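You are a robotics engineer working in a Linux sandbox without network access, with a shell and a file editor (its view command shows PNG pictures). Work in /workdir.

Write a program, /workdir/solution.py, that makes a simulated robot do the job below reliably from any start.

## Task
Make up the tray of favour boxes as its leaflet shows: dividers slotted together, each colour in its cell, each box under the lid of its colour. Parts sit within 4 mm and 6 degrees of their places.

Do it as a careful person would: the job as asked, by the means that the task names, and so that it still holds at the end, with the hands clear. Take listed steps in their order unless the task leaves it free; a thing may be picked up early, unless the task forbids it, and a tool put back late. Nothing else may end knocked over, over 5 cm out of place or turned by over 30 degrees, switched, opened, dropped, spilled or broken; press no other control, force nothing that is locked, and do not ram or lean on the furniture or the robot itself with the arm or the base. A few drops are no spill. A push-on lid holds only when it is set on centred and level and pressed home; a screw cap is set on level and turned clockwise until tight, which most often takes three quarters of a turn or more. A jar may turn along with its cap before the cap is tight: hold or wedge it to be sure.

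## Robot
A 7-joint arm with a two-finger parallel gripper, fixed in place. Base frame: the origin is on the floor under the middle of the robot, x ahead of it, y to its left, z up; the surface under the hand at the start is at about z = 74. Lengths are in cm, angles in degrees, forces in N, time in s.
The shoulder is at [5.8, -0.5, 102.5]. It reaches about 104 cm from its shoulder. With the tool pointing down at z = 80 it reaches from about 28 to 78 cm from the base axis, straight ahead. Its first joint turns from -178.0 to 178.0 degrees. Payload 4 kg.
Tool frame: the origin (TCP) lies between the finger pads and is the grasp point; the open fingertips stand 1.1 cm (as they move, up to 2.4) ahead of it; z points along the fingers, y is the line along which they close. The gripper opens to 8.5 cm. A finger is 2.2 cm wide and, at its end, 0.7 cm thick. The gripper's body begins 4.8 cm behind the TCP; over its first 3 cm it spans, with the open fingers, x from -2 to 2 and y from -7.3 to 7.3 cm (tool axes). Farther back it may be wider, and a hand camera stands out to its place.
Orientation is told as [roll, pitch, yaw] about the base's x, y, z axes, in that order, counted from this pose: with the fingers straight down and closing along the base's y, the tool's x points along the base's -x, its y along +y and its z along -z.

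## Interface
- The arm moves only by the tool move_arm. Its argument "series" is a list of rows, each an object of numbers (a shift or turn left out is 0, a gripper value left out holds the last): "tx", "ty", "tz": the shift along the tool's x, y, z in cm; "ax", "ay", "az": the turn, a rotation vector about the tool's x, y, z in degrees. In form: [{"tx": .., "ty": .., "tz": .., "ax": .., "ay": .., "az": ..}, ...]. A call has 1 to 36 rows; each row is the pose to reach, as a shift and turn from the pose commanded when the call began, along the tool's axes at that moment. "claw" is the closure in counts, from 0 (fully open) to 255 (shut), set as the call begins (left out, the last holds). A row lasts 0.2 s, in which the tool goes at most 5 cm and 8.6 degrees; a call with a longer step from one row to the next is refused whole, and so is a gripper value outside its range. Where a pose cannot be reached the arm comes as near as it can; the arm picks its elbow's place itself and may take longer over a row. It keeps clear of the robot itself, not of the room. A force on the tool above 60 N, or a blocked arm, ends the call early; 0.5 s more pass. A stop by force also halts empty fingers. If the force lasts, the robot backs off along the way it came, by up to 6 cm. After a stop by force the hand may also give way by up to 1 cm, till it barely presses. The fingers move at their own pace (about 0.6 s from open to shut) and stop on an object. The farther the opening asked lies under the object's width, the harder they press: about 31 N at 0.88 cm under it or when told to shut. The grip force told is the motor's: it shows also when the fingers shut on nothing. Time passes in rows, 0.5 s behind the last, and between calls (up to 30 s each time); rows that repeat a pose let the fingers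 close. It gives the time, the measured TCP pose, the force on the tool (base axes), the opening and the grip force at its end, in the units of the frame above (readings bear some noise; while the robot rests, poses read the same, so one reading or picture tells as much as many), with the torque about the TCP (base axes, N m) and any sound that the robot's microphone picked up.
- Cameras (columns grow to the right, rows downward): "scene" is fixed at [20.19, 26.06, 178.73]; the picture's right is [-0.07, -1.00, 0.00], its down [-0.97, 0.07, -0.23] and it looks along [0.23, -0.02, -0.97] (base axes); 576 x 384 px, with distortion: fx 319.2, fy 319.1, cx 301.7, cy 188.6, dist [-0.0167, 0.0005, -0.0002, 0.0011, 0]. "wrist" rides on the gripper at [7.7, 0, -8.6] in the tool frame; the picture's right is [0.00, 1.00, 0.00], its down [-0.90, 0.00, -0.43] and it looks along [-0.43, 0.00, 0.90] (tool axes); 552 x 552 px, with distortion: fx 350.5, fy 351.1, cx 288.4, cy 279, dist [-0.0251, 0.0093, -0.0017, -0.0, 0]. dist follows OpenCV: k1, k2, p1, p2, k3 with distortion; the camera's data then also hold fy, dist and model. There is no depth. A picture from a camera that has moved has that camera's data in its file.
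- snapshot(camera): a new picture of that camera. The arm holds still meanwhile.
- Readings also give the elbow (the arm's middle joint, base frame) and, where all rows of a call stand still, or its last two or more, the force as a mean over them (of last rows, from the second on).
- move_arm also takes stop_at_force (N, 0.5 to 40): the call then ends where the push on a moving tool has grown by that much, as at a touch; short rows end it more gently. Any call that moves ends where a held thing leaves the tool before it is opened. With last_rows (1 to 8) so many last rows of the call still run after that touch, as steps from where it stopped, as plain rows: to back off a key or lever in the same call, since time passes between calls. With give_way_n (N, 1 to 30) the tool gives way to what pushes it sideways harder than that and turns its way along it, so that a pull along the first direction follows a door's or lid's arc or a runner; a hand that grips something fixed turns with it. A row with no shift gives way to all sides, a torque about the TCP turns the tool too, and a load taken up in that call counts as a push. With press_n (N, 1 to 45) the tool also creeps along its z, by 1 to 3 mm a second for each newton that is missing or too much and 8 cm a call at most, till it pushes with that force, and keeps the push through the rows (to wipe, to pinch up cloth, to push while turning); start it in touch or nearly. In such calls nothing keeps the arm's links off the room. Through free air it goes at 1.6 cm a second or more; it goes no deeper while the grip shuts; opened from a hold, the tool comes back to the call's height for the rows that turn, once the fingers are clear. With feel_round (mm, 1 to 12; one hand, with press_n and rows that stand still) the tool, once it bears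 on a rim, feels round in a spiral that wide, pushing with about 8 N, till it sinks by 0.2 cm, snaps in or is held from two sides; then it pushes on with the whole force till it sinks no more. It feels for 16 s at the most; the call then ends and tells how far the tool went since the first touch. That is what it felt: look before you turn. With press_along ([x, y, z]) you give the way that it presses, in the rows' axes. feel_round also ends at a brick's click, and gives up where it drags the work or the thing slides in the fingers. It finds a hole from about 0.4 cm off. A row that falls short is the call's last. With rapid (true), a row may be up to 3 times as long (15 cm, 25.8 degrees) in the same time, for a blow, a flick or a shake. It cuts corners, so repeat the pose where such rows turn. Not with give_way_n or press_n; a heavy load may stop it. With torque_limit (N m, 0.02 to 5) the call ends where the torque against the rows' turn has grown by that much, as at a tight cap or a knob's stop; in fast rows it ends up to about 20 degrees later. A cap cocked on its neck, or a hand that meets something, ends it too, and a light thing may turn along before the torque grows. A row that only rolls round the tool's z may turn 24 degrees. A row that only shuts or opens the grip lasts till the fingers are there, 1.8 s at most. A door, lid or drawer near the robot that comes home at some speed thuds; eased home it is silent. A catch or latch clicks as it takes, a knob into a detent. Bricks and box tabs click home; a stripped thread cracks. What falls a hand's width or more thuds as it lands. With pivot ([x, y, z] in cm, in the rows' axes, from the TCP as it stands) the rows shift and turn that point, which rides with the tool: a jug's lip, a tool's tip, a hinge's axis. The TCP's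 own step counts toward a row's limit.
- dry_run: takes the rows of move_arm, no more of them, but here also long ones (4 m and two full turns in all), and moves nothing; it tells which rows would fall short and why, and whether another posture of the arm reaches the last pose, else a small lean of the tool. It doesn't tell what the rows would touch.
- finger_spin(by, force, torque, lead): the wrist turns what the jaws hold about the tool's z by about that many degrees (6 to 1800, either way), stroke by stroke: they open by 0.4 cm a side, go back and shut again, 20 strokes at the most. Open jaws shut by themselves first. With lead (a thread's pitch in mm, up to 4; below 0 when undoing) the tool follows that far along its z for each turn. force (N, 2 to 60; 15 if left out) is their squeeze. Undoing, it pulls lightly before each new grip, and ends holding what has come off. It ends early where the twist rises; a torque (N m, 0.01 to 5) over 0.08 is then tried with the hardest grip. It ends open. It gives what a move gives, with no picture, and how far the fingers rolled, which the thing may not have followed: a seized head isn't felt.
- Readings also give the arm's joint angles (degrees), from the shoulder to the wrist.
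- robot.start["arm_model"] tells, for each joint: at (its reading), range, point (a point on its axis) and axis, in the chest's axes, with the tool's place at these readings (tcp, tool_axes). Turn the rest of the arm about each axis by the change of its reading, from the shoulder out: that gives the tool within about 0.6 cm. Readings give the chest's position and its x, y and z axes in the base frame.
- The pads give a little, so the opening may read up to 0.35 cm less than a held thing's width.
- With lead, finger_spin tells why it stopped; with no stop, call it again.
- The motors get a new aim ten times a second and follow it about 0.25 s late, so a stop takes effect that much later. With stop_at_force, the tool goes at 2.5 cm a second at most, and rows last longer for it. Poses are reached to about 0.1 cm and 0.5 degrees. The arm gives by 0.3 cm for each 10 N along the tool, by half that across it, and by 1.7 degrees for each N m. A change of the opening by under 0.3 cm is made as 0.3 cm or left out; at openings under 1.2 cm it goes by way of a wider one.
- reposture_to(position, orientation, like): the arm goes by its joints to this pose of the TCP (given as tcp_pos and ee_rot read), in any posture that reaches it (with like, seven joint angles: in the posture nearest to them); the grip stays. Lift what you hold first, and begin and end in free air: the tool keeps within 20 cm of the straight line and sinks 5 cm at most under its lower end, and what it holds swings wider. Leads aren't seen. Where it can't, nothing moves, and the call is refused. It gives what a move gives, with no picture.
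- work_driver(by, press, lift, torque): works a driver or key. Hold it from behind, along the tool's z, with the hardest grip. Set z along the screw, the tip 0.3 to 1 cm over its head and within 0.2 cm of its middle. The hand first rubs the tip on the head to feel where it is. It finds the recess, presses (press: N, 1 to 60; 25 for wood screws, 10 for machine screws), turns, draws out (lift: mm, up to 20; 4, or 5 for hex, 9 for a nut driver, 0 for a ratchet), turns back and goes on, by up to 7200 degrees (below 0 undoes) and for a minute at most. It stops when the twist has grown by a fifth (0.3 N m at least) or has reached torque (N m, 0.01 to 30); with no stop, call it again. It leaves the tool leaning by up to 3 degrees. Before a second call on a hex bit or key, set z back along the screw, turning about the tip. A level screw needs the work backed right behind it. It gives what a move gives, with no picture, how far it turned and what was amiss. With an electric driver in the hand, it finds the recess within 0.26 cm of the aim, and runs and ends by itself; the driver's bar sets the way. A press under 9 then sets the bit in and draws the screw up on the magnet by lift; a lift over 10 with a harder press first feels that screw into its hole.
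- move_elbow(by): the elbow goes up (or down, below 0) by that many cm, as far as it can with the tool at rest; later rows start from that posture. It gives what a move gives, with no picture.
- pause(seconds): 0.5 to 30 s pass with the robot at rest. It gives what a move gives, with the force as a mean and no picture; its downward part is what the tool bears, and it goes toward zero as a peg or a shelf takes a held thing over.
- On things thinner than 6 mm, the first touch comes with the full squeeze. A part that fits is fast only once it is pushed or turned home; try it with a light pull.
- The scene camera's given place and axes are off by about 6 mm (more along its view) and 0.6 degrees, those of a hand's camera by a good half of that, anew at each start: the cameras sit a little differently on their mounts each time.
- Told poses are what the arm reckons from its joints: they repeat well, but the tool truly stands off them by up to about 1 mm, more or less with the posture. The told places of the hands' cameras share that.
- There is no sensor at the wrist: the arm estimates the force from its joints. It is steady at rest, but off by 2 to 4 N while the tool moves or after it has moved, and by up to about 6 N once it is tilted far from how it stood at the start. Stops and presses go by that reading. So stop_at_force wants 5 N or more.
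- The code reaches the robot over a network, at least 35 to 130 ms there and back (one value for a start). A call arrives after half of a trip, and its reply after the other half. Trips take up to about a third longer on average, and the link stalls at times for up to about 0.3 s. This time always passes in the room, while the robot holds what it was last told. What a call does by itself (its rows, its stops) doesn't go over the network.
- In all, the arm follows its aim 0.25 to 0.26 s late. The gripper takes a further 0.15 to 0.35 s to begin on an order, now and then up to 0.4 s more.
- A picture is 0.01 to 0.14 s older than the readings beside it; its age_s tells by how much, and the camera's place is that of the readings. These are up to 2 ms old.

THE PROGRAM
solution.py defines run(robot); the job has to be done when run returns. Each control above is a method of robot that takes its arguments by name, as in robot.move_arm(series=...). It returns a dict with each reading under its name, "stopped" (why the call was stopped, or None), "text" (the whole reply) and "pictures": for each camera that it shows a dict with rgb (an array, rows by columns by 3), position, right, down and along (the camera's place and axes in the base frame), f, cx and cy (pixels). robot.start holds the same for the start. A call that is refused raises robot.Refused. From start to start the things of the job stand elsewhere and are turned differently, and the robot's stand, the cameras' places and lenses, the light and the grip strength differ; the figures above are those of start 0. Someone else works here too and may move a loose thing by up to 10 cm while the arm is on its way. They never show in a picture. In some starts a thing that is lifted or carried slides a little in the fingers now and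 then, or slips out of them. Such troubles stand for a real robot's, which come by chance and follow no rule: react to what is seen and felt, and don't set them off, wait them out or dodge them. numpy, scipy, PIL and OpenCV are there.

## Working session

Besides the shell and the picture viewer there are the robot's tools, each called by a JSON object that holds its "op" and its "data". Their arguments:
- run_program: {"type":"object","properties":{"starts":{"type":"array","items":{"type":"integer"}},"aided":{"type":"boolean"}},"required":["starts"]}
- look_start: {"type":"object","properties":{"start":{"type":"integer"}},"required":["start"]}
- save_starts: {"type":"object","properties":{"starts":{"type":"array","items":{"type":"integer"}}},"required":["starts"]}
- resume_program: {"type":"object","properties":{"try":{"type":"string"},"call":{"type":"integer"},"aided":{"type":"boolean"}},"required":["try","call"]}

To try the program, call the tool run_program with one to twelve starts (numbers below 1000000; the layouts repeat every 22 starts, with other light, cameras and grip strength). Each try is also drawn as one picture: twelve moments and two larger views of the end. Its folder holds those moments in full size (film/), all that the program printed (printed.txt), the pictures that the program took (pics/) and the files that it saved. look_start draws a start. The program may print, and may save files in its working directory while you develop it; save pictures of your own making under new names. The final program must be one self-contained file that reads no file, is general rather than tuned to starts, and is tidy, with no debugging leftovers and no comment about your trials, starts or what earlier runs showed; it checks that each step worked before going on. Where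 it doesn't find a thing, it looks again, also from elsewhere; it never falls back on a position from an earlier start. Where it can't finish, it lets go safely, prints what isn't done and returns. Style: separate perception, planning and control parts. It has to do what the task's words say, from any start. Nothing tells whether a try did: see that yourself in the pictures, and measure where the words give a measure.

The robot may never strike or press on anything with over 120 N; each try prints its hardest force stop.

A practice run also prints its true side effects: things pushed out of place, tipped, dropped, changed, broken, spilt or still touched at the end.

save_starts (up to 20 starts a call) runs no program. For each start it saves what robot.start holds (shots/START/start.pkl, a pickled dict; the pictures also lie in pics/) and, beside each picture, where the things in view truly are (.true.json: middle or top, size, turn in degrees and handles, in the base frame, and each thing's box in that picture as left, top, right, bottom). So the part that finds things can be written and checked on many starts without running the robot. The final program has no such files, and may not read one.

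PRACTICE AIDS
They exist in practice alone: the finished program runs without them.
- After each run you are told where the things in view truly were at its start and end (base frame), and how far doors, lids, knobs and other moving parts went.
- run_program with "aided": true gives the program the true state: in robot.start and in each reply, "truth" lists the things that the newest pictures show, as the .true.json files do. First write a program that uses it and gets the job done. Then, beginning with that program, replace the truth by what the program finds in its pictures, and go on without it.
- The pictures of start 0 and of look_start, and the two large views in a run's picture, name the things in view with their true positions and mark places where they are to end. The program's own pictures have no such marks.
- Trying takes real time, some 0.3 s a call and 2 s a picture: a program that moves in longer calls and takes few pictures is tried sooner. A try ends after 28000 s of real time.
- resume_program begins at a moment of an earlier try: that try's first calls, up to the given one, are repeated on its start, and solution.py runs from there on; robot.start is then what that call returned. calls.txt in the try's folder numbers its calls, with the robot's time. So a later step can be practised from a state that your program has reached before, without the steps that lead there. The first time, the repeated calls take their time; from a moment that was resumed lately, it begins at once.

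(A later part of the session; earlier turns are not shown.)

{"op": "run_program", "data": {"starts": [500,501,502,503,504,505,506,507,508,509,510], "aided": false}}

```text
start 500: the program ran to its end; ended at 574 s after 332 calls; force stops 0; side effects: none; picture: runs/048_start500/film.png
truly, at the start (base frame, cm): brown favour tray middle [45.0, 17.6, 75.2], turned 81.0 degrees; long slotted divider middle [72.0, 19.6, 76.1], turned -89.0 degrees; short slotted divider middle [64.4, 19.5, 76.1], turned -89.0 degrees; short slotted divider middle [68.2, 19.5, 76.1], turned -89.0 degrees; red favour box middle [54.5, 56.8, 76.0], turned 89.0 degrees; red favour box lid middle [54.7, 2.8, 74.8], turned 59.0 degrees; yellow favour box middle [61.6, 39.0, 76.0], turned -145.0 degrees; yellow favour box lid middle [56.5, -10.4, 74.8], turned 70.0 degrees; green favour box middle [66.4, 30.1, 76.0], turned -93.0 degrees; green favour box lid middle [74.9, -6.5, 74.8], turned -16.0 degrees; pink favour box middle [58.3, 16.6, 76.0], turned 169.0 degrees; pink favour box lid middle [43.4, -4.6, 74.8], turned 41.0 degrees; blue favour box middle [43.0, 53.0, 76.0], turned -141.0 degrees; blue favour box lid middle [66.0, -1.8, 74.8], turned 111.0 degrees; white favour box middle [45.4, 37.0, 76.0], turned -59.0 degrees; white favour box lid middle [53.9, -20.3, 74.8], turned -30.0 degrees
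truly, at the end (base frame, cm): brown favour tray middle [45.0, 17.7, 75.2], turned 81.0 degrees; short slotted divider middle [45.5, 20.3, 75.4], turned 171.0 degrees; red favour box lid middle [48.6, 22.5, 77.7], turned 81.0 degrees; yellow favour box lid middle [47.7, 17.3, 77.7], turned 171.0 degrees; green favour box middle [46.8, 11.9, 76.3], turned -9.0 degrees; green favour box lid middle [46.8, 12.0, 77.7], turned 81.0 degrees; pink favour box lid middle [43.2, 23.4, 77.7], turned 81.0 degrees; blue favour box lid middle [42.4, 18.0, 77.7], turned 81.0 degrees; white favour box middle [41.5, 12.6, 76.3], turned -99.0 degrees; white favour box lid middle [41.5, 12.7, 77.7], turned -9.0 degrees; divider rack middle [68.2, 19.5, 74.7], turned -89.0 degrees; favour tray leaflet middle [85.7, 22.0, 87.3], turned -90.0 degrees
The tray is made up.

start 501: the program ran to its end; ended at 621 s after 353 calls; force stops 0; side effects: none; picture: runs/048_start501/film.png
truly, at the start (base frame, cm): brown favour tray middle [42.6, 26.5, 75.2], turned -48.0 degrees; long slotted divider middle [55.1, 41.0, 76.1], turned -73.0 degrees; short slotted divider middle [47.8, 38.8, 76.1], turned -73.0 degrees; short slotted divider middle [51.5, 39.9, 76.1], turned -73.0 degrees; red favour box middle [31.5, 20.5, 76.0], turned -70.0 degrees; red favour box lid middle [39.5, 11.0, 74.8], turned 102.0 degrees; yellow favour box middle [12.6, 41.3, 76.0], turned -142.0 degrees; yellow favour box lid middle [61.9, 27.8, 74.8], turned -137.0 degrees; green favour box middle [22.6, 29.3, 76.0], turned -131.0 degrees; green favour box lid middle [59.1, -5.2, 74.8], turned 71.0 degrees; pink favour box middle [30.7, 37.0, 76.0], turned -87.0 degrees; pink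 favour box lid middle [51.5, 5.3, 74.8], turned 119.0 degrees; blue favour box middle [35.7, 44.3, 76.0], turned -88.0 degrees; blue favour box lid middle [57.4, 14.7, 74.8], turned -118.0 degrees; white favour box middle [34.0, 59.5, 76.0], turned -43.0 degrees; white favour box lid middle [70.2, 9.8, 74.8], turned -30.0 degrees
truly, at the end (base frame, cm): brown favour tray middle [42.9, 26.3, 75.2], turned -49.0 degrees; red favour box lid middle [41.5, 32.1, 77.7], turned 131.0 degrees; yellow favour box lid middle [45.1, 28.0, 77.7], turned 131.0 degrees; green favour box lid middle [48.6, 23.9, 77.7], turned 41.0 degrees; pink favour box lid middle [37.4, 28.6, 77.7], turned 132.0 degrees; blue favour box lid middle [41.0, 24.5, 77.7], turned -48.0 degrees; white favour box lid middle [44.7, 20.4, 77.7], turned 41.0 degrees; divider rack middle [51.5, 39.9, 74.7], turned -73.0 degrees; favour tray leaflet middle [66.4, 55.3, 87.3], turned -43.0 degrees
The tray is made up.

start 502: the program ran to its end; ended at 566 s after 332 calls; force stops 0; side effects: none; picture: runs/048_start502/film.png
truly, at the start (base frame, cm): brown favour tray middle [49.1, 24.5, 75.2], turned -34.0 degrees; long slotted divider middle [57.6, 45.7, 76.1], turned -61.0 degrees; short slotted divider middle [51.0, 42.0, 76.1], turned -61.0 degrees; short slotted divider middle [54.3, 43.8, 76.1], turned -61.0 degrees; red favour box middle [36.1, 21.0, 76.0], turned -118.0 degrees; red favour box lid middle [41.9, 14.3, 74.8], turned 114.0 degrees; yellow favour box middle [34.6, 34.7, 76.0], turned -135.0 degrees; yellow favour box lid middle [68.0, -6.5, 74.8], turned 113.0 degrees; green favour box middle [29.5, 43.0, 76.0], turned 70.0 degrees; green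 favour box lid middle [71.9, 29.6, 74.8], turned 88.0 degrees; pink favour box middle [34.7, 59.1, 76.0], turned -120.0 degrees; pink favour box lid middle [67.0, 15.5, 74.8], turned -107.0 degrees; blue favour box middle [18.7, 39.4, 76.0], turned 178.0 degrees; blue favour box lid middle [60.9, -1.0, 74.8], turned 158.0 degrees; white favour box middle [42.3, 40.0, 76.0], turned -46.0 degrees; white favour box lid middle [58.9, 10.0, 74.8], turned -71.0 degrees
truly, at the end (base frame, cm): brown favour tray middle [49.1, 24.8, 75.2], turned -34.0 degrees; short slotted divider middle [46.8, 26.3, 75.4], turned -125.0 degrees; red favour box lid middle [46.1, 30.1, 77.7], turned 146.0 degrees; yellow favour box lid middle [50.6, 27.1, 77.7], turned 56.0 degrees; green favour box lid middle [55.2, 23.9, 77.7], turned 56.0 degrees; pink favour box lid middle [43.1, 25.7, 77.7], turned -35.0 degrees; blue favour box lid middle [47.6, 22.6, 77.7], turned -124.0 degrees; white favour box lid middle [52.2, 19.5, 77.7], turned -34.0 degrees; divider rack middle [54.3, 43.8, 74.7], turned -61.0 degrees; favour tray leaflet middle [67.6, 59.1, 87.3], turned -48.0 degrees
The tray is made up.

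start 503: the program ran to its end; ended at 682 s after 405 calls; force stops 0; side effects: none; picture: runs/048_start503/film.png
truly, at the start (base frame, cm): brown favour tray middle [48.8, 23.7, 75.2], turned -38.0 degrees; long slotted divider middle [61.4, 39.5, 76.1], turned -45.0 degrees; short slotted divider middle [56.0, 34.1, 76.1], turned -45.0 degrees; short slotted divider middle [58.7, 36.8, 76.1], turned -45.0 degrees; red favour box middle [40.2, 42.6, 76.0], turned 140.0 degrees; red favour box lid middle [78.6, 2.6, 74.8], turned -111.0 degrees; yellow favour box middle [27.4, 43.3, 76.0], turned -100.0 degrees; yellow favour box lid middle [58.4, 9.1, 74.8], turned -27.0 degrees; green favour box middle [31.4, 25.0, 76.0], turned -75.0 degrees; green favour box lid middle [68.2, 0.6, 74.8], turned 95.0 degrees; pink favour box middle [39.0, 33.3, 76.0], turned 133.0 degrees; pink favour box lid middle [71.6, 30.6, 74.8], turned 21.0 degrees; blue favour box middle [23.7, 32.0, 76.0], turned 59.0 degrees; blue favour box lid middle [67.3, 17.7, 74.8], turned 55.0 degrees; white favour box middle [36.7, 17.8, 76.0], turned 42.0 degrees; white favour box lid middle [48.0, 6.8, 74.8], turned 75.0 degrees
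truly, at the end (base frame, cm): brown favour tray middle [48.9, 23.9, 75.2], turned -39.0 degrees; long slotted divider middle [48.9, 24.0, 75.4], turned -39.0 degrees; red favour box lid middle [46.3, 29.4, 77.7], turned -39.0 degrees; yellow favour box lid middle [50.6, 26.0, 77.7], turned -38.0 degrees; green favour box lid middle [54.8, 22.6, 77.7], turned 51.0 degrees; pink favour box lid middle [42.9, 25.1, 77.7], turned 51.0 degrees; blue favour box lid middle [47.3, 21.8, 77.7], turned 52.0 degrees; white favour box lid middle [51.5, 18.3, 77.7], turned 141.0 degrees; divider rack middle [58.6, 36.7, 74.7], turned -45.0 degrees; favour tray leaflet middle [69.3, 60.0, 87.3], turned -47.0 degrees
The tray is made up.

start 504: the program ran to its end; ended at 568 s after 337 calls; force stops 0; side effects: none; picture: runs/048_start504/film.png
truly, at the start (base frame, cm): brown favour tray middle [38.7, 28.2, 75.2], turned -52.0 degrees; long slotted divider middle [54.3, 41.6, 76.1], turned -33.0 degrees; short slotted divider middle [50.2, 35.2, 76.1], turned -33.0 degrees; short slotted divider middle [52.2, 38.4, 76.1], turned -33.0 degrees; red favour box middle [19.1, 46.9, 76.0], turned -122.0 degrees; red favour box lid middle [30.1, 18.9, 74.8], turned -10.0 degrees; yellow favour box middle [36.4, 13.7, 76.0], turned -39.0 degrees; yellow favour box lid middle [56.9, 22.1, 74.8], turned 27.0 degrees; green favour box middle [35.3, 50.5, 76.0], turned 41.0 degrees; green favour box lid middle [67.8, 1.1, 74.8], turned -121.0 degrees; pink favour box middle [25.8, 34.9, 76.0], turned -156.0 degrees; pink favour box lid middle [49.0, 11.1, 74.8], turned -92.0 degrees; blue favour box middle [32.8, 61.1, 76.0], turned 33.0 degrees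; blue favour box lid middle [41.6, 5.0, 74.8], turned 61.0 degrees; white favour box middle [24.9, 57.7, 76.0], turned -62.0 degrees; white favour box lid middle [54.4, 1.1, 74.8], turned 158.0 degrees
truly, at the end (base frame, cm): brown favour tray middle [38.6, 28.4, 75.2], turned -52.0 degrees; short slotted divider middle [36.9, 30.7, 75.4], turned 38.0 degrees; red favour box lid middle [37.4, 34.4, 77.7], turned -52.0 degrees; yellow favour box lid middle [40.8, 30.2, 77.7], turned 128.0 degrees; green favour box lid middle [44.1, 25.9, 77.7], turned -142.0 degrees; pink favour box lid middle [33.2, 31.1, 77.7], turned -52.0 degrees; blue favour box lid middle [36.4, 26.9, 77.7], turned 129.0 degrees; white favour box lid middle [39.9, 22.6, 77.7], turned -142.0 degrees; divider rack middle [52.2, 38.4, 74.7], turned -33.0 degrees; favour tray leaflet middle [68.3, 52.4, 87.3], turned -40.0 degrees
The tray is made up.

start 505: the program ran to its end; ended at 549 s after 340 calls; force stops 0; side effects: none; picture: runs/048_start505/film.png
truly, at the start (base frame, cm): brown favour tray middle [37.7, 28.3, 75.2], turned 85.0 degrees; long slotted divider middle [59.6, 46.6, 76.1], turned -42.0 degrees; short slotted divider middle [54.5, 41.0, 76.1], turned -42.0 degrees; short slotted divider middle [57.0, 43.8, 76.1], turned -42.0 degrees; red favour box middle [32.0, 46.4, 76.0], turned 6.0 degrees; red favour box lid middle [54.0, 19.2, 74.8], turned -120.0 degrees; yellow favour box middle [15.0, 57.7, 76.0], turned 105.0 degrees; yellow favour box lid middle [65.1, 34.0, 74.8], turned -124.0 degrees; green favour box middle [34.7, 57.4, 76.0], turned -54.0 degrees; green favour box lid middle [69.9, 17.8, 74.8], turned 117.0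 degrees; pink favour box middle [47.2, 54.9, 76.0], turned -43.0 degrees; pink favour box lid middle [60.3, 25.2, 74.8], turned -11.0 degrees; blue favour box middle [25.3, 62.0, 76.0], turned -147.0 degrees; blue favour box lid middle [77.5, 35.5, 74.8], turned 35.0 degrees; white favour box middle [16.9, 48.5, 76.0], turned -144.0 degrees; white favour box lid middle [59.1, 12.1, 74.8], turned 8.0 degrees
truly, at the end (base frame, cm): brown favour tray middle [37.4, 28.4, 75.2], turned 85.0 degrees; short slotted divider middle [37.7, 31.0, 75.4], turned -3.0 degrees; short slotted divider middle [37.2, 25.6, 75.4], turned -5.0 degrees; red favour box lid middle [40.5, 33.5, 77.7], turned -95.0 degrees; yellow favour box lid middle [40.0, 28.1, 77.7], turned -95.0 degrees; green favour box lid middle [39.6, 22.7, 77.7], turned 175.0 degrees; pink favour box lid middle [35.2, 33.9, 77.7], turned -5.0 degrees; blue favour box lid middle [34.6, 28.5, 77.7], turned 85.0 degrees; white favour box lid middle [34.2, 23.1, 77.7], turned -5.0 degrees; divider rack middle [57.0, 43.8, 74.7], turned -42.0 degrees; favour tray leaflet middle [64.7, 60.3, 87.3], turned -46.0 degrees
The tray is made up.

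start 506: the program ran to its end; ended at 679 s after 398 calls; force stops 0; side effects: none; picture: runs/048_start506/film.png
truly, at the start (base frame, cm): brown favour tray middle [43.8, 16.0, 75.2], turned -89.0 degrees; long slotted divider middle [58.7, 36.3, 76.1], turned -51.0 degrees; short slotted divider middle [52.8, 31.6, 76.1], turned -51.0 degrees; short slotted divider middle [55.7, 33.9, 76.1], turned -51.0 degrees; red favour box middle [37.0, 47.0, 76.0], turned -143.0 degrees; red favour box lid middle [64.5, 14.9, 74.8], turned 138.0 degrees; yellow favour box middle [28.5, 24.1, 76.0], turned -9.0 degrees; yellow favour box lid middle [53.2, -3.4, 74.8], turned -154.0 degrees; green favour box middle [35.4, 28.2, 76.0], turned -57.0 degrees; green favour box lid middle [80.3, 7.0, 74.8], turned -65.0 degrees; pink favour box middle [26.7, 46.6, 76.0], turned 73.0 degrees; pink favour box lid middle [77.7, 21.9, 74.8], turned 109.0 degrees; blue favour box middle [20.0, 37.5, 76.0], turned -96.0 degrees; blue favour box lid middle [77.4, -9.1, 74.8], turned -86.0 degrees; white favour box middle [45.3, 41.9, 76.0], turned -170.0 degrees; white favour box lid middle [59.9, 2.3, 74.8], turned -36.0 degrees
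truly, at the end (base frame, cm): brown favour tray middle [43.7, 16.2, 75.2], turned -89.0 degrees; short slotted divider middle [43.7, 19.0, 75.4], turned -1.0 degrees; short slotted divider middle [43.7, 13.5, 75.4], turned 0.0 degrees; red favour box lid middle [46.4, 21.6, 77.7], turned 90.0 degrees; yellow favour box lid middle [46.5, 16.2, 77.7], turned -89.0 degrees; green favour box lid middle [46.3, 10.7, 77.7], turned 1.0 degrees; pink favour box lid middle [41.0, 21.7, 77.7], turned 89.0 degrees; blue favour box lid middle [40.9, 16.3, 77.7], turned -90.0 degrees; white favour box lid middle [40.9, 10.8, 77.7], turned 0.0 degrees; divider rack middle [55.7, 33.9, 74.7], turned -51.0 degrees
The tray is made up.

start 507: the program ran to its end; ended at 646 s after 365 calls; force stops 0; side effects: none; picture: runs/048_start507/film.png
truly, at the start (base frame, cm): brown favour tray middle [57.5, 14.5, 75.2], turned -90.0 degrees; long slotted divider middle [74.6, 18.7, 76.1], turned -88.0 degrees; short slotted divider middle [67.0, 18.5, 76.1], turned -88.0 degrees; short slotted divider middle [70.8, 18.6, 76.1], turned -88.0 degrees; red favour box middle [50.0, 50.5, 76.0], turned 147.0 degrees; red favour box lid middle [45.9, 24.8, 74.8], turned 36.0 degrees; yellow favour box middle [65.3, 30.4, 76.0], turned -175.0 degrees; yellow favour box lid middle [50.3, -5.8, 74.8], turned -28.0 degrees; green favour box middle [71.5, 42.5, 76.0], turned 99.0 degrees; green favour box lid middle [62.6, -15.0, 74.8], turned 127.0 degrees; pink favour box middle [48.5, 37.2, 76.0], turned 64.0 degrees; pink favour box lid middle [59.9, 0.0, 74.8], turned -123.0 degrees; blue favour box middle [44.0, 11.4, 76.0], turned -143.0 degrees; blue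 favour box lid middle [70.9, 4.9, 74.8], turned -120.0 degrees; white favour box middle [58.5, 42.9, 76.0], turned -124.0 degrees; white favour box lid middle [71.5, -22.4, 74.8], turned -59.0 degrees
truly, at the end (base frame, cm): brown favour tray middle [57.7, 14.8, 75.2], turned -90.0 degrees; short slotted divider middle [57.7, 17.5, 75.4], turned 180.0 degrees; red favour box lid middle [60.5, 20.2, 77.7], turned 0.0 degrees; yellow favour box lid middle [60.5, 14.8, 77.7], turned 90.0 degrees; green favour box lid middle [60.5, 9.4, 77.7], turned -90.0 degrees; pink favour box lid middle [55.1, 20.1, 77.7], turned -180.0 degrees; blue favour box lid middle [55.1, 14.8, 77.7], turned -90.0 degrees; white favour box lid middle [55.0, 9.2, 77.7], turned 0.0 degrees; divider rack middle [70.8, 18.6, 74.7], turned -88.0 degrees; favour tray leaflet middle [96.1, 16.4, 87.3], turned -88.0 degrees
The tray is made up.

start 508: the program ran to its end; ended at 552 s after 340 calls; force stops 0; side effects: none; picture: runs/048_start508/film.png
truly, at the start (base frame, cm): brown favour tray middle [47.9, 19.9, 75.2], turned 38.0 degrees; long slotted divider middle [66.4, 32.5, 76.1], turned -39.0 degrees; short slotted divider middle [61.6, 26.5, 76.1], turned -39.0 degrees; short slotted divider middle [64.0, 29.5, 76.1], turned -39.0 degrees; red favour box middle [35.1, 40.5, 76.0], turned -39.0 degrees; red favour box lid middle [56.2, 9.6, 74.8], turned 81.0 degrees; yellow favour box middle [25.4, 41.4, 76.0], turned -17.0 degrees; yellow favour box lid middle [84.5, 9.9, 74.8], turned -47.0 degrees; green favour box middle [72.5, 16.8, 76.0], turned -129.0 degrees; green favour box lid middle [73.6, -17.1, 74.8], turned -147.0 degrees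; pink favour box middle [51.0, 51.2, 76.0], turned 130.0 degrees; pink favour box lid middle [64.2, 0.0, 74.8], turned 119.0 degrees; blue favour box middle [29.0, 24.9, 76.0], turned -27.0 degrees; blue favour box lid middle [68.8, 9.1, 74.8], turned -123.0 degrees; white favour box middle [44.6, 38.5, 76.0], turned 57.0 degrees; white favour box lid middle [73.8, -4.9, 74.8], turned -166.0 degrees
truly, at the end (base frame, cm): brown favour tray middle [48.1, 19.4, 75.2], turned 38.0 degrees; short slotted divider middle [46.0, 17.7, 75.4], turned -52.0 degrees; red favour box lid middle [54.1, 20.5, 77.7], turned 128.0 degrees; yellow favour box lid middle [49.8, 17.2, 77.7], turned -52.0 degrees; green favour box lid middle [45.5, 13.9, 77.7], turned -52.0 degrees; pink favour box lid middle [50.7, 24.7, 77.7], turned 38.0 degrees; blue favour box lid middle [46.5, 21.4, 77.7], turned -52.0 degrees; white favour box lid middle [42.2, 18.1, 77.7], turned -143.0 degrees; divider rack middle [64.0, 29.5, 74.7], turned -39.0 degrees; favour tray leaflet middle [84.3, 42.6, 87.3], turned -49.0 degrees
The tray is made up.

start 509: the program ran to its end; ended at 580 s after 352 calls; force stops 0; side effects: none; picture: runs/048_start509/film.png
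truly, at the start (base frame, cm): brown favour tray middle [38.5, 31.6, 75.2], turned 40.0 degrees; long slotted divider middle [52.3, 47.8, 76.1], turned -51.0 degrees; short slotted divider middle [46.4, 43.0, 76.1], turned -51.0 degrees; short slotted divider middle [49.4, 45.4, 76.1], turned -51.0 degrees; red favour box middle [18.5, 44.8, 76.0], turned 138.0 degrees; red favour box lid middle [44.6, 14.3, 74.8], turned 72.0 degrees; yellow favour box middle [22.4, 34.2, 76.0], turned -110.0 degrees; yellow favour box lid middle [63.2, 3.9, 74.8], turned 121.0 degrees; green favour box middle [35.0, 55.6, 76.0], turned 77.0 degrees; green favour box lid middle [54.6, 12.3, 74.8], turned -42.0 degrees; pink favour box middle [30.0, 64.4, 76.0], turned 158.0 degrees; pink favour box lid middle [73.0, 30.9, 74.8], turned -158.0 degrees; blue favour box middle [9.9, 52.7, 76.0], turned 177.0 degrees; blue favour box lid middle [49.6, 24.8, 74.8], turned -32.0 degrees; white favour box middle [31.4, 46.2, 76.0], turned -76.0 degrees; white favour box lid middle [59.5, 19.3, 74.8], turned 69.0 degrees
truly, at the end (base frame, cm): brown favour tray middle [38.2, 31.1, 75.2], turned 40.0 degrees; short slotted divider middle [36.0, 29.3, 75.4], turned -50.0 degrees; red favour box lid middle [32.3, 29.7, 77.7], turned 130.0 degrees; yellow favour box lid middle [36.4, 33.1, 77.7], turned 130.0 degrees; green favour box lid middle [40.6, 36.7, 77.7], turned -50.0 degrees; pink favour box lid middle [35.7, 25.5, 77.7], turned -50.0 degrees; blue favour box lid middle [39.9, 29.1, 77.7], turned 40.0 degrees; white favour box lid middle [44.0, 32.6, 77.7], turned 130.0 degrees; divider rack middle [49.4, 45.4, 74.7], turned -51.0 degrees; favour tray leaflet middle [61.7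, 59.2, 87.3], turned -46.0 degrees
The tray is made up.

start 510: the program ran to its end; ended at 679 s after 392 calls; force stops 0; side effects: none; picture: runs/048_start510/film.png
truly, at the start (base frame, cm): brown favour tray middle [49.9, 25.4, 75.2], turned -135.0 degrees; long slotted divider middle [68.4, 43.3, 76.1], turned -47.0 degrees; short slotted divider middle [62.8, 38.1, 76.1], turned -47.0 degrees; short slotted divider middle [65.6, 40.7, 76.1], turned -47.0 degrees; red favour box middle [28.0, 39.6, 76.0], turned 47.0 degrees; red favour box lid middle [74.5, 10.8, 74.8], turned -119.0 degrees; yellow favour box middle [32.4, 31.6, 76.0], turned -55.0 degrees; yellow favour box lid middle [89.8, 16.9, 74.8], turned -126.0 degrees; green favour box middle [36.4, 57.7, 76.0], turned 33.0 degrees; green favour box lid middle [69.3, -4.8, 74.8], turned 26.0 degrees; pink favour box middle [53.0, 48.9, 76.0], turned -146.0 degrees; pink favour box lid middle [63.9, 20.3, 74.8], turned 136.0 degrees; blue favour box middle [49.4, 39.6, 76.0], turned 157.0 degrees; blue favour box lid middle [59.2, 10.7, 74.8], turned 75.0 degrees; white favour box middle [43.0, 51.9, 76.0], turned 44.0 degrees; white favour box lid middle [87.9, 2.6, 74.8], turned -64.0 degrees
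truly, at the end (base frame, cm): brown favour tray middle [50.5, 26.0, 75.2], turned -135.0 degrees; short slotted divider middle [48.7, 24.2, 75.4], turned -46.0 degrees; red favour box lid middle [56.4, 28.0, 77.7], turned -46.0 degrees; yellow favour box lid middle [52.5, 24.0, 77.7], turned -136.0 degrees; green favour box lid middle [48.6, 20.3, 77.7], turned 45.0 degrees; pink favour box lid middle [52.6, 31.8, 77.7], turned 44.0 degrees; blue favour box lid middle [48.8, 28.0, 77.7], turned 46.0 degrees; white favour box lid middle [44.8, 24.1, 77.7], turned -46.0 degrees; divider rack middle [65.6, 40.7, 74.7], turned -47.0 degrees; favour tray leaflet middle [75.1, 58.5, 87.3], turned -52.0 degrees
The tray is made up.
```

```bash
cd /workdir && cmp solution.py old/final_ctx9.py && echo same-as-final && cmp solution.py runs/048_start500/solution.py && echo same-as-run && ls runs | tail -3
```

```text
same-as-final
same-as-run
048_start508
048_start509
048_start510
```

{"op": "run_program", "data": {"starts": [511,512,513,514,515,516,517,518,519,520,521], "aided": false}}

```text
start 511: the program ran to its end; ended at 606 s after 363 calls; force stops 0; side effects: none; picture: runs/049_start511/film.png
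truly, at the start (base frame, cm): brown favour tray middle [50.3, 15.1, 75.2], turned -84.0 degrees; long slotted divider middle [67.0, 29.3, 76.1], turned -58.0 degrees; short slotted divider middle [60.5, 25.3, 76.1], turned -58.0 degrees; short slotted divider middle [63.8, 27.3, 76.1], turned -58.0 degrees; red favour box middle [57.4, 41.1, 76.0], turned 71.0 degrees; red favour box lid middle [63.0, -3.8, 74.8], turned 14.0 degrees; yellow favour box middle [26.7, 41.5, 76.0], turned -153.0 degrees; yellow favour box lid middle [88.2, 8.3, 74.8], turned 105.0 degrees; green favour box middle [36.3, 50.8, 76.0], turned -113.0 degrees; green favour box lid middle [77.2, 17.5, 74.8], turned -100.0 degrees; pink favour box middle [52.6, 48.4, 76.0], turned 93.0 degrees; pink favour box lid middle [66.4, 7.9, 74.8], turned -153.0 degrees; blue favour box middle [33.1, 31.6, 76.0], turned 79.0 degrees; blue favour box lid middle [80.0, 0.9, 74.8], turned 35.0 degrees; white favour box middle [44.5, 33.5, 76.0], turned 74.0 degrees; white favour box lid middle [74.5, -7.6, 74.8], turned 123.0 degrees
truly, at the end (base frame, cm): brown favour tray middle [50.5, 15.6, 75.2], turned -84.0 degrees; short slotted divider middle [50.3, 18.4, 75.4], turned 7.0 degrees; red favour box lid middle [52.8, 21.4, 77.7], turned 6.0 degrees; yellow favour box lid middle [53.3, 15.9, 77.7], turned -174.0 degrees; green favour box lid middle [53.8, 10.5, 77.7], turned 6.0 degrees; pink favour box lid middle [47.3, 20.8, 77.7], turned -174.0 degrees; blue favour box lid middle [48.0, 15.3, 77.7], turned 7.0 degrees; white favour box lid middle [48.5, 9.8, 77.7], turned 96.0 degrees; divider rack middle [63.8, 27.3, 74.7], turned -58.0 degrees
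The tray is made up.

start 512: the program ran to its end; ended at 823 s after 444 calls; force stops 0; side effects: none; picture: runs/049_start512/film.png
truly, at the start (base frame, cm): brown favour tray middle [50.6, 30.8, 75.2], turned -44.0 degrees; long slotted divider middle [65.7, 42.5, 76.1], turned -51.0 degrees; short slotted divider middle [59.8, 37.8, 76.1], turned -51.0 degrees; short slotted divider middle [62.8, 40.1, 76.1], turned -51.0 degrees; red favour box middle [46.8, 63.5, 76.0], turned 129.0 degrees; red favour box lid middle [61.1, 15.4, 74.8], turned -135.0 degrees; yellow favour box middle [36.8, 40.4, 76.0], turned -45.0 degrees; yellow favour box lid middle [79.7, 15.0, 74.8], turned 162.0 degrees; green favour box middle [37.3, 29.1, 76.0], turned -3.0 degrees; green favour box lid middle [67.8, 7.0, 74.8], turned -143.0 degrees; pink favour box middle [35.2, 52.4, 76.0], turned -146.0 degrees; pink favour box lid middle [42.7, 21.2, 74.8], turned -67.0 degrees; blue favour box middle [26.4, 40.3, 76.0], turned -15.0 degrees; blue favour box lid middle [67.9, 29.0, 74.8], turned 46.0 degrees; white favour box middle [52.5, 45.2, 76.0], turned -84.0 degrees; white favour box lid middle [47.8, 13.1, 74.8], turned -75.0 degrees
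truly, at the end (base frame, cm): brown favour tray middle [50.9, 31.5, 75.2], turned -45.0 degrees; red favour box lid middle [49.1, 37.2, 77.7], turned -134.0 degrees; yellow favour box lid middle [53.0, 33.4, 77.7], turned 136.0 degrees; green favour box lid middle [56.9, 29.6, 77.7], turned 136.0 degrees; pink favour box lid middle [45.2, 33.5, 77.7], turned -45.0 degrees; blue favour box lid middle [49.1, 29.7, 77.7], turned 46.0 degrees; white favour box lid middle [53.1, 25.9, 77.7], turned -45.0 degrees; divider rack middle [62.5, 39.9, 74.7], turned -50.0 degrees; favour tray leaflet middle [73.6, 61.5, 87.3], turned -43.0 degrees
The tray is made up.

start 513: the program ran to its end; ended at 706 s after 404 calls; force stops 0; side effects: none; picture: runs/049_start513/film.png
truly, at the start (base frame, cm): brown favour tray middle [37.9, 46.5, 75.2], turned 121.0 degrees; long slotted divider middle [61.9, 41.0, 76.1], turned -47.0 degrees; short slotted divider middle [56.3, 35.8, 76.1], turned -47.0 degrees; short slotted divider middle [59.1, 38.4, 76.1], turned -47.0 degrees; red favour box middle [48.3, 31.5, 76.0], turned 112.0 degrees; red favour box lid middle [55.0, 8.5, 74.8], turned 67.0 degrees; yellow favour box middle [38.4, 27.8, 76.0], turned 54.0 degrees; yellow favour box lid middle [76.2, 23.7, 74.8], turned -59.0 degrees; green favour box middle [30.5, 60.0, 76.0], turned 18.0 degrees; green favour box lid middle [49.6, 20.7, 74.8], turned 163.0 degrees; pink favour box middle [46.5, 55.3, 76.0], turned -119.0 degrees; pink favour box lid middle [72.1, 32.9, 74.8], turned 34.0 degrees; blue favour box middle [25.5, 40.3, 76.0], turned 130.0 degrees; blue favour box lid middle [73.4, 11.9, 74.8], turned 107.0 degrees;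 white favour box middle [21.1, 53.3, 76.0], turned -7.0 degrees; white favour box lid middle [61.5, 22.8, 74.8], turned -100.0 degrees
truly, at the end (base frame, cm): brown favour tray middle [37.5, 47.1, 75.2], turned 119.0 degrees; short slotted divider middle [36.2, 49.6, 75.4], turned -151.0 degrees; red favour box lid middle [37.2, 53.2, 77.7], turned 120.0 degrees; yellow favour box lid middle [39.9, 48.5, 77.7], turned 30.0 degrees; green favour box lid middle [42.6, 43.8, 77.7], turned -61.0 degrees; pink favour box middle [32.5, 50.6, 76.3], turned -150.0 degrees; pink favour box lid middle [32.6, 50.6, 77.7], turned 30.0 degrees; blue favour box middle [35.2, 45.9, 76.3], turned 120.0 degrees; blue favour box lid middle [35.2, 45.9, 77.7], turned 120.0 degrees; white favour box lid middle [37.9, 41.2, 77.7], turned -61.0 degrees; divider rack middle [59.2, 38.5, 74.7], turned -47.0 degrees; favour tray leaflet middle [76.5, 57.3, 87.3], turned -38.0 degrees
The tray is made up.

start 514: the program ran to its end; ended at 544 s after 343 calls; force stops 0; side effects: none; picture: runs/049_start514/film.png
truly, at the start (base frame, cm): brown favour tray middle [49.0, 22.3, 75.2], turned -53.0 degrees; long slotted divider middle [63.9, 38.5, 76.1], turned -62.0 degrees; short slotted divider middle [57.2, 34.9, 76.1], turned -62.0 degrees; short slotted divider middle [60.6, 36.7, 76.1], turned -62.0 degrees; red favour box middle [37.9, 39.8, 76.0], turned -30.0 degrees; red favour box lid middle [77.4, 1.4, 74.8], turned 5.0 degrees; yellow favour box middle [29.4, 59.4, 76.0], turned 91.0 degrees; yellow favour box lid middle [43.9, 10.6, 74.8], turned 20.0 degrees; green favour box middle [34.3, 31.7, 76.0], turned -172.0 degrees; green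 favour box lid middle [67.7, -4.4, 74.8], turned 36.0 degrees; pink favour box middle [42.4, 54.6, 76.0], turned 51.0 degrees; pink favour box lid middle [89.2, 22.0, 74.8], turned -179.0 degrees; blue favour box middle [24.2, 40.8, 76.0], turned 30.0 degrees; blue favour box lid middle [58.7, 10.0, 74.8], turned -173.0 degrees; white favour box middle [33.2, 51.7, 76.0], turned 43.0 degrees; white favour box lid middle [68.5, 23.4, 74.8], turned 40.0 degrees
truly, at the end (base frame, cm): brown favour tray middle [49.2, 22.4, 75.2], turned -53.0 degrees; short slotted divider middle [47.6, 24.7, 75.4], turned -144.0 degrees; red favour box lid middle [48.2, 28.4, 77.7], turned 37.0 degrees; yellow favour box lid middle [51.4, 24.1, 77.7], turned -53.0 degrees; green favour box lid middle [54.7, 19.7, 77.7], turned -53.0 degrees; pink favour box lid middle [43.9, 25.2, 77.7], turned -143.0 degrees; blue favour box lid middle [47.1, 20.9, 77.7], turned -144.0 degrees; white favour box lid middle [50.5, 16.5, 77.7], turned 36.0 degrees; divider rack middle [60.6, 36.7, 74.7], turned -62.0 degrees; favour tray leaflet middle [64.7, 61.1, 87.3], turned -38.0 degrees
The tray is made up.

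start 515: the program ran to its end; ended at 625 s after 369 calls; force stops 0; side effects: none; picture: runs/049_start515/film.png
truly, at the start (base frame, cm): brown favour tray middle [48.9, 8.6, 75.2], turned 140.0 degrees; long slotted divider middle [64.4, 33.3, 76.1], turned -31.0 degrees; short slotted divider middle [60.5, 26.8, 76.1], turned -31.0 degrees; short slotted divider middle [62.4, 30.1, 76.1], turned -31.0 degrees; red favour box middle [39.1, 35.1, 76.0], turned 150.0 degrees; red favour box lid middle [84.5, 16.5, 74.8], turned 40.0 degrees; yellow favour box middle [48.9, 27.6, 76.0], turned -21.0 degrees; yellow favour box lid middle [72.4, -12.8, 74.8], turned 142.0 degrees; green favour box middle [31.7, 31.6, 76.0], turned -115.0 degrees; green favour box lid middle [76.9, 22.4, 74.8], turned 2.0 degrees; pink favour box middle [44.0, 46.3, 76.0], turned -37.0 degrees; pink favour box lid middle [63.3, 16.2, 74.8], turned -46.0 degrees; blue favour box middle [24.9, 38.9, 76.0], turned 84.0 degrees; blue favour box lid middle [70.6, 10.7, 74.8], turned 172.0 degrees; white favour box middle [55.2, 20.0, 76.0], turned -66.0 degrees; white favour box lid middle [73.3, 0.3, 74.8], turned -12.0 degrees
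truly, at the end (base frame, cm): brown favour tray middle [48.4, 8.9, 75.2], turned 141.0 degrees; long slotted divider middle [48.4, 9.0, 75.4], turned -39.0 degrees; red favour box lid middle [45.9, 14.4, 77.7], turned 50.0 degrees; yellow favour box lid middle [50.1, 11.0, 77.7], turned 140.0 degrees; green favour box lid middle [54.3, 7.6, 77.7], turned -39.0 degrees; pink favour box lid middle [42.5, 10.3, 77.7], turned -39.0 degrees; blue favour box lid middle [46.6, 6.7, 77.7], turned -129.0 degrees; white favour box lid middle [50.9, 3.4, 77.7], turned -40.0 degrees; divider rack middle [62.4, 30.0, 74.7], turned -31.0 degrees
The tray is made up.

start 516: the program ran to its end; ended at 598 s after 364 calls; force stops 0; side effects: none; picture: runs/049_start516/film.png
truly, at the start (base frame, cm): brown favour tray middle [39.6, 26.8, 75.2], turned 105.0 degrees; long slotted divider middle [64.6, 39.8, 76.1], turned -30.0 degrees; short slotted divider middle [60.8, 33.2, 76.1], turned -30.0 degrees; short slotted divider middle [62.7, 36.5, 76.1], turned -30.0 degrees; red favour box middle [29.8, 48.6, 76.0], turned -38.0 degrees; red favour box lid middle [48.0, 11.2, 74.8], turned 178.0 degrees; yellow favour box middle [26.2, 38.2, 76.0], turned 52.0 degrees; yellow favour box lid middle [69.2, 17.2, 74.8], turned -90.0 degrees; green favour box middle [38.2, 46.2, 76.0], turned 115.0 degrees; green favour box lid middle [59.6, 10.3, 74.8], turned -34.0 degrees; pink favour box middle [46.3, 56.4, 76.0], turned -112.0 degrees; pink favour box lid middle [66.7, 1.0, 74.8], turned -166.0 degrees; blue favour box middle [23.1, 53.8, 76.0], turned 127.0 degrees; blue favour box lid middle [77.0, 26.0, 74.8], turned -30.0 degrees;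 white favour box middle [51.3, 40.4, 76.0], turned -4.0 degrees; white favour box lid middle [53.8, 4.1, 74.8], turned 156.0 degrees
truly, at the end (base frame, cm): brown favour tray middle [39.6, 27.2, 75.2], turned 105.0 degrees; short slotted divider middle [38.9, 29.9, 75.4], turned 15.0 degrees; red favour box lid middle [40.9, 33.2, 77.7], turned -166.0 degrees; yellow favour box lid middle [42.2, 28.0, 77.7], turned 14.0 degrees; green favour box middle [43.5, 22.6, 76.3], turned -166.0 degrees; green favour box lid middle [43.5, 22.6, 77.7], turned 104.0 degrees; pink favour box lid middle [35.8, 31.8, 77.7], turned -165.0 degrees; blue favour box lid middle [37.1, 26.5, 77.7], turned -76.0 degrees; white favour box lid middle [38.2, 21.4, 77.7], turned -166.0 degrees; divider rack middle [62.6, 36.4, 74.7], turned -29.0 degrees; favour tray leaflet middle [69.9, 58.0, 87.3], turned -40.0 degrees
The tray is made up.

start 517: the program ran to its end; ended at 548 s after 347 calls; force stops 0; side effects: none; picture: runs/049_start517/film.png
truly, at the start (base frame, cm): brown favour tray middle [40.3, 33.6, 75.2], turned 118.0 degrees; long slotted divider middle [55.1, 48.7, 76.1], turned -56.0 degrees; short slotted divider middle [48.7, 44.4, 76.1], turned -56.0 degrees; short slotted divider middle [51.9, 46.5, 76.1], turned -56.0 degrees; red favour box middle [12.9, 57.6, 76.0], turned 165.0 degrees; red favour box lid middle [54.2, 20.7, 74.8], turned 178.0 degrees; yellow favour box middle [28.0, 28.8, 76.0], turned 49.0 degrees; yellow favour box lid middle [73.8, 24.2, 74.8], turned -24.0 degrees; green favour box middle [26.8, 52.2, 76.0], turned 156.0 degrees; green favour box lid middle [60.5, 0.8, 74.8], turned -39.0 degrees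; pink favour box middle [35.0, 67.3, 76.0], turned -176.0 degrees; pink favour box lid middle [65.2, 18.0, 74.8], turned -156.0 degrees; blue favour box middle [20.0, 36.9, 76.0], turned 63.0 degrees; blue favour box lid middle [60.1, 26.2, 74.8], turned -47.0 degrees; white favour box middle [37.5, 52.2, 76.0], turned 62.0 degrees; white favour box lid middle [66.3, 34.7, 74.8], turned -159.0 degrees
truly, at the end (base frame, cm): brown favour tray middle [40.0, 33.9, 75.2], turned 118.0 degrees; short slotted divider middle [38.7, 36.4, 75.4], turned -153.0 degrees; short slotted divider middle [41.2, 31.6, 75.4], turned -153.0 degrees; red favour box lid middle [39.9, 40.1, 77.7], turned -152.0 degrees; yellow favour box lid middle [42.4, 35.2, 77.7], turned 118.0 degrees; green favour box lid middle [44.9, 30.3, 77.7], turned 118.0 degrees; pink favour box lid middle [35.1, 37.5, 77.7], turned -152.0 degrees; blue favour box lid middle [37.6, 32.7, 77.7], turned -62.0 degrees; white favour box lid middle [40.2, 27.8, 77.7], turned -152.0 degrees; divider rack middle [51.9, 46.5, 74.7], turned -56.0 degrees; favour tray leaflet middle [63.2, 63.1, 87.3], turned -43.0 degrees
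The tray is made up.

start 518: the program ran to its end; ended at 554 s after 335 calls; force stops 0; side effects: none; picture: runs/049_start518/film.png
truly, at the start (base frame, cm): brown favour tray middle [41.3, 35.1, 75.2], turned -42.0 degrees; long slotted divider middle [52.6, 49.4, 76.1], turned -54.0 degrees; short slotted divider middle [46.5, 44.9, 76.1], turned -54.0 degrees; short slotted divider middle [49.5, 47.2, 76.1], turned -54.0 degrees; red favour box middle [31.4, 47.4, 76.0], turned 167.0 degrees; red favour box lid middle [36.7, 21.3, 74.8], turned 108.0 degrees; yellow favour box middle [22.5, 43.3, 76.0], turned 2.0 degrees; yellow favour box lid middle [76.7, 29.7, 74.8], turned 50.0 degrees; green favour box middle [38.8, 54.1, 76.0], turned 73.0 degrees; green favour box lid middle [56.4, 22.6, 74.8], turned -83.0 degrees; pink favour box middle [10.5, 47.9, 76.0], turned 130.0 degrees; pink favour box lid middle [69.8, 16.4, 74.8], turned 82.0 degrees; blue favour box middle [26.9, 56.7, 76.0], turned -74.0 degrees; blue favour box lid middle [62.2, 31.2, 74.8], turned -118.0 degrees; white favour box middle [23.3, 64.6, 76.0], turned 108.0 degrees; white favour box lid middle [27.5, 30.6, 74.8], turned 32.0 degrees
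truly, at the end (base frame, cm): brown favour tray middle [40.6, 35.4, 75.2], turned -42.0 degrees; short slotted divider middle [38.6, 37.3, 75.4], turned -133.0 degrees; red favour box lid middle [38.4, 41.1, 77.7], turned 138.0 degrees; yellow favour box lid middle [42.4, 37.4, 77.7], turned -42.0 degrees; green favour box lid middle [46.6, 33.8, 77.7], turned -132.0 degrees; pink favour box lid middle [34.7, 37.0, 77.7], turned 137.0 degrees; blue favour box lid middle [38.8, 33.5, 77.7], turned -132.0 degrees; white favour box lid middle [42.8, 29.8, 77.7], turned 48.0 degrees; divider rack middle [49.5, 47.2, 74.7], turned -54.0 degrees; favour tray leaflet middle [67.6, 58.6, 87.3], turned -40.0 degrees
The tray is made up.

start 519: the program ran to its end; ended at 551 s after 342 calls; force stops 0; side effects: none; picture: runs/049_start519/film.png
truly, at the start (base frame, cm): brown favour tray middle [44.5, 29.7, 75.2], turned -45.0 degrees; long slotted divider middle [60.5, 45.3, 76.1], turned -55.0 degrees; short slotted divider middle [54.3, 41.0, 76.1], turned -55.0 degrees; short slotted divider middle [57.4, 43.1, 76.1], turned -55.0 degrees; red favour box middle [30.6, 39.7, 76.0], turned 52.0 degrees; red favour box lid middle [25.2, 31.8, 74.8], turned 42.0 degrees; yellow favour box middle [42.0, 56.3, 76.0], turned -141.0 degrees; yellow favour box lid middle [78.6, 14.9, 74.8], turned 64.0 degrees; green favour box middle [64.2, 16.2, 76.0], turned 9.0 degrees; green favour box lid middle [48.4, 11.4, 74.8], turned -56.0 degrees; pink favour box middle [20.6, 41.6, 76.0], turned 167.0 degrees; pink favour box lid middle [66.9, 30.6, 74.8], turned 10.0 degrees; blue favour box middle [34.9, 48.2, 76.0], turned 46.0 degrees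; blue favour box lid middle [71.6, 7.3, 74.8], turned 15.0 degrees; white favour box middle [40.2, 18.1, 76.0], turned -120.0 degrees; white favour box lid middle [61.0, 1.0, 74.8], turned -74.0 degrees
truly, at the end (base frame, cm): brown favour tray middle [44.4, 29.7, 75.2], turned -45.0 degrees; long slotted divider middle [44.4, 29.8, 75.4], turned 135.0 degrees; short slotted divider middle [42.5, 31.7, 75.4], turned -136.0 degrees; red favour box lid middle [42.6, 35.5, 77.7], turned 45.0 degrees; yellow favour box lid middle [46.4, 31.7, 77.7], turned 45.0 degrees; green favour box lid middle [50.3, 27.7, 77.7], turned -135.0 degrees; pink favour box lid middle [38.6, 31.7, 77.7], turned 44.0 degrees; blue favour box lid middle [42.6, 27.9, 77.7], turned 45.0 degrees; white favour box lid middle [46.4, 24.0, 77.7], turned -45.0 degrees; divider rack middle [57.4, 43.2, 74.7], turned -55.0 degrees; favour tray leaflet middle [63.9, 62.4, 87.3], turned -43.0 degrees
The tray is made up.

start 520: the program ran to its end; ended at 651 s after 393 calls; force stops 0; side effects: none; picture: runs/049_start520/film.png
truly, at the start (base frame, cm): brown favour tray middle [48.5, 20.2, 75.2], turned -135.0 degrees; long slotted divider middle [60.3, 37.5, 76.1], turned -46.0 degrees; short slotted divider middle [54.8, 32.2, 76.1], turned -46.0 degrees; short slotted divider middle [57.6, 34.8, 76.1], turned -46.0 degrees; red favour box middle [39.9, 60.4, 76.0], turned -133.0 degrees; red favour box lid middle [69.2, 3.6, 74.8], turned 19.0 degrees; yellow favour box middle [37.1, 27.5, 76.0], turned -138.0 degrees; yellow favour box lid middle [84.4, 13.4, 74.8], turned -116.0 degrees; green favour box middle [36.1, 51.1, 76.0], turned -127.0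 degrees; green favour box lid middle [55.9, 0.7, 74.8], turned -56.0 degrees; pink favour box middle [26.5, 34.2, 76.0], turned -64.0 degrees; pink favour box lid middle [64.7, 23.6, 74.8], turned -102.0 degrees; blue favour box middle [30.3, 41.9, 76.0], turned -115.0 degrees; blue favour box lid middle [71.2, 15.5, 74.8], turned 169.0 degrees; white favour box middle [58.4, 13.5, 76.0], turned 116.0 degrees; white favour box lid middle [71.6, 28.3, 74.8], turned 53.0 degrees
truly, at the end (base frame, cm): brown favour tray middle [48.5, 20.5, 75.2], turned -136.0 degrees; short slotted divider middle [46.6, 18.6, 75.4], turned -46.0 degrees; red favour box lid middle [54.3, 22.3, 77.7], turned 44.0 degrees; yellow favour box lid middle [50.4, 18.5, 77.7], turned -46.0 degrees; green favour box lid middle [46.5, 14.7, 77.7], turned -46.0 degrees; pink favour box lid middle [50.6, 26.2, 77.7], turned -136.0 degrees; blue favour box lid middle [46.5, 22.5, 77.7], turned -136.0 degrees; white favour box lid middle [42.7, 18.6, 77.7], turned 44.0 degrees; divider rack middle [57.6, 34.8, 74.7], turned -46.0 degrees; favour tray leaflet middle [67.7, 58.5, 87.3], turned -41.0 degrees
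The tray is made up.

start 521: the program ran to its end; ended at 498 s after 315 calls; force stops 0; side effects: none; picture: runs/049_start521/film.png
truly, at the start (base frame, cm): brown favour tray middle [44.5, 22.6, 75.2], turned -45.0 degrees; long slotted divider middle [49.5, 41.5, 76.1], turned -41.0 degrees; short slotted divider middle [44.5, 35.7, 76.1], turned -41.0 degrees; short slotted divider middle [47.0, 38.6, 76.1], turned -41.0 degrees; red favour box middle [25.3, 33.9, 76.0], turned 20.0 degrees; red favour box lid middle [74.8, 13.3, 74.8], turned -16.0 degrees; yellow favour box middle [11.6, 39.7, 76.0], turned 59.0 degrees; yellow favour box lid middle [42.0, 8.1, 74.8], turned -164.0 degrees; green favour box middle [36.1, 46.1, 76.0], turned 129.0 degrees; green favour box lid middle [61.7, 16.4, 74.8], turned -97.0 degrees; pink favour box middle [29.6, 54.7, 76.0], turned 139.0 degrees; pink favour box lid middle [32.1, 17.9, 74.8], turned -103.0 degrees; blue favour box middle [16.7, 31.1, 76.0], turned 120.0 degrees; blue favour box lid middle [69.0, 6.3, 74.8], turned 43.0 degrees; white favour box middle [19.2, 46.0, 76.0], turned 27.0 degrees; white favour box lid middle [50.6, 0.1, 74.8], turned -178.0 degrees
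truly, at the end (base frame, cm): brown favour tray middle [44.3, 22.6, 75.2], turned -45.0 degrees; red favour box lid middle [42.5, 28.4, 77.7], turned 44.0 degrees; yellow favour box lid middle [46.3, 24.6, 77.7], turned 134.0 degrees; green favour box lid middle [50.1, 20.7, 77.7], turned -135.0 degrees; pink favour box lid middle [38.6, 24.7, 77.7], turned -136.0 degrees; blue favour box lid middle [42.4, 20.9, 77.7], turned 45.0 degrees; white favour box lid middle [46.2, 16.9, 77.7], turned -135.0 degrees; divider rack middle [47.0, 38.6, 74.7], turned -41.0 degrees; favour tray leaflet middle [78.5, 37.6, 87.3], turned -37.0 degrees
The tray is made up.
```

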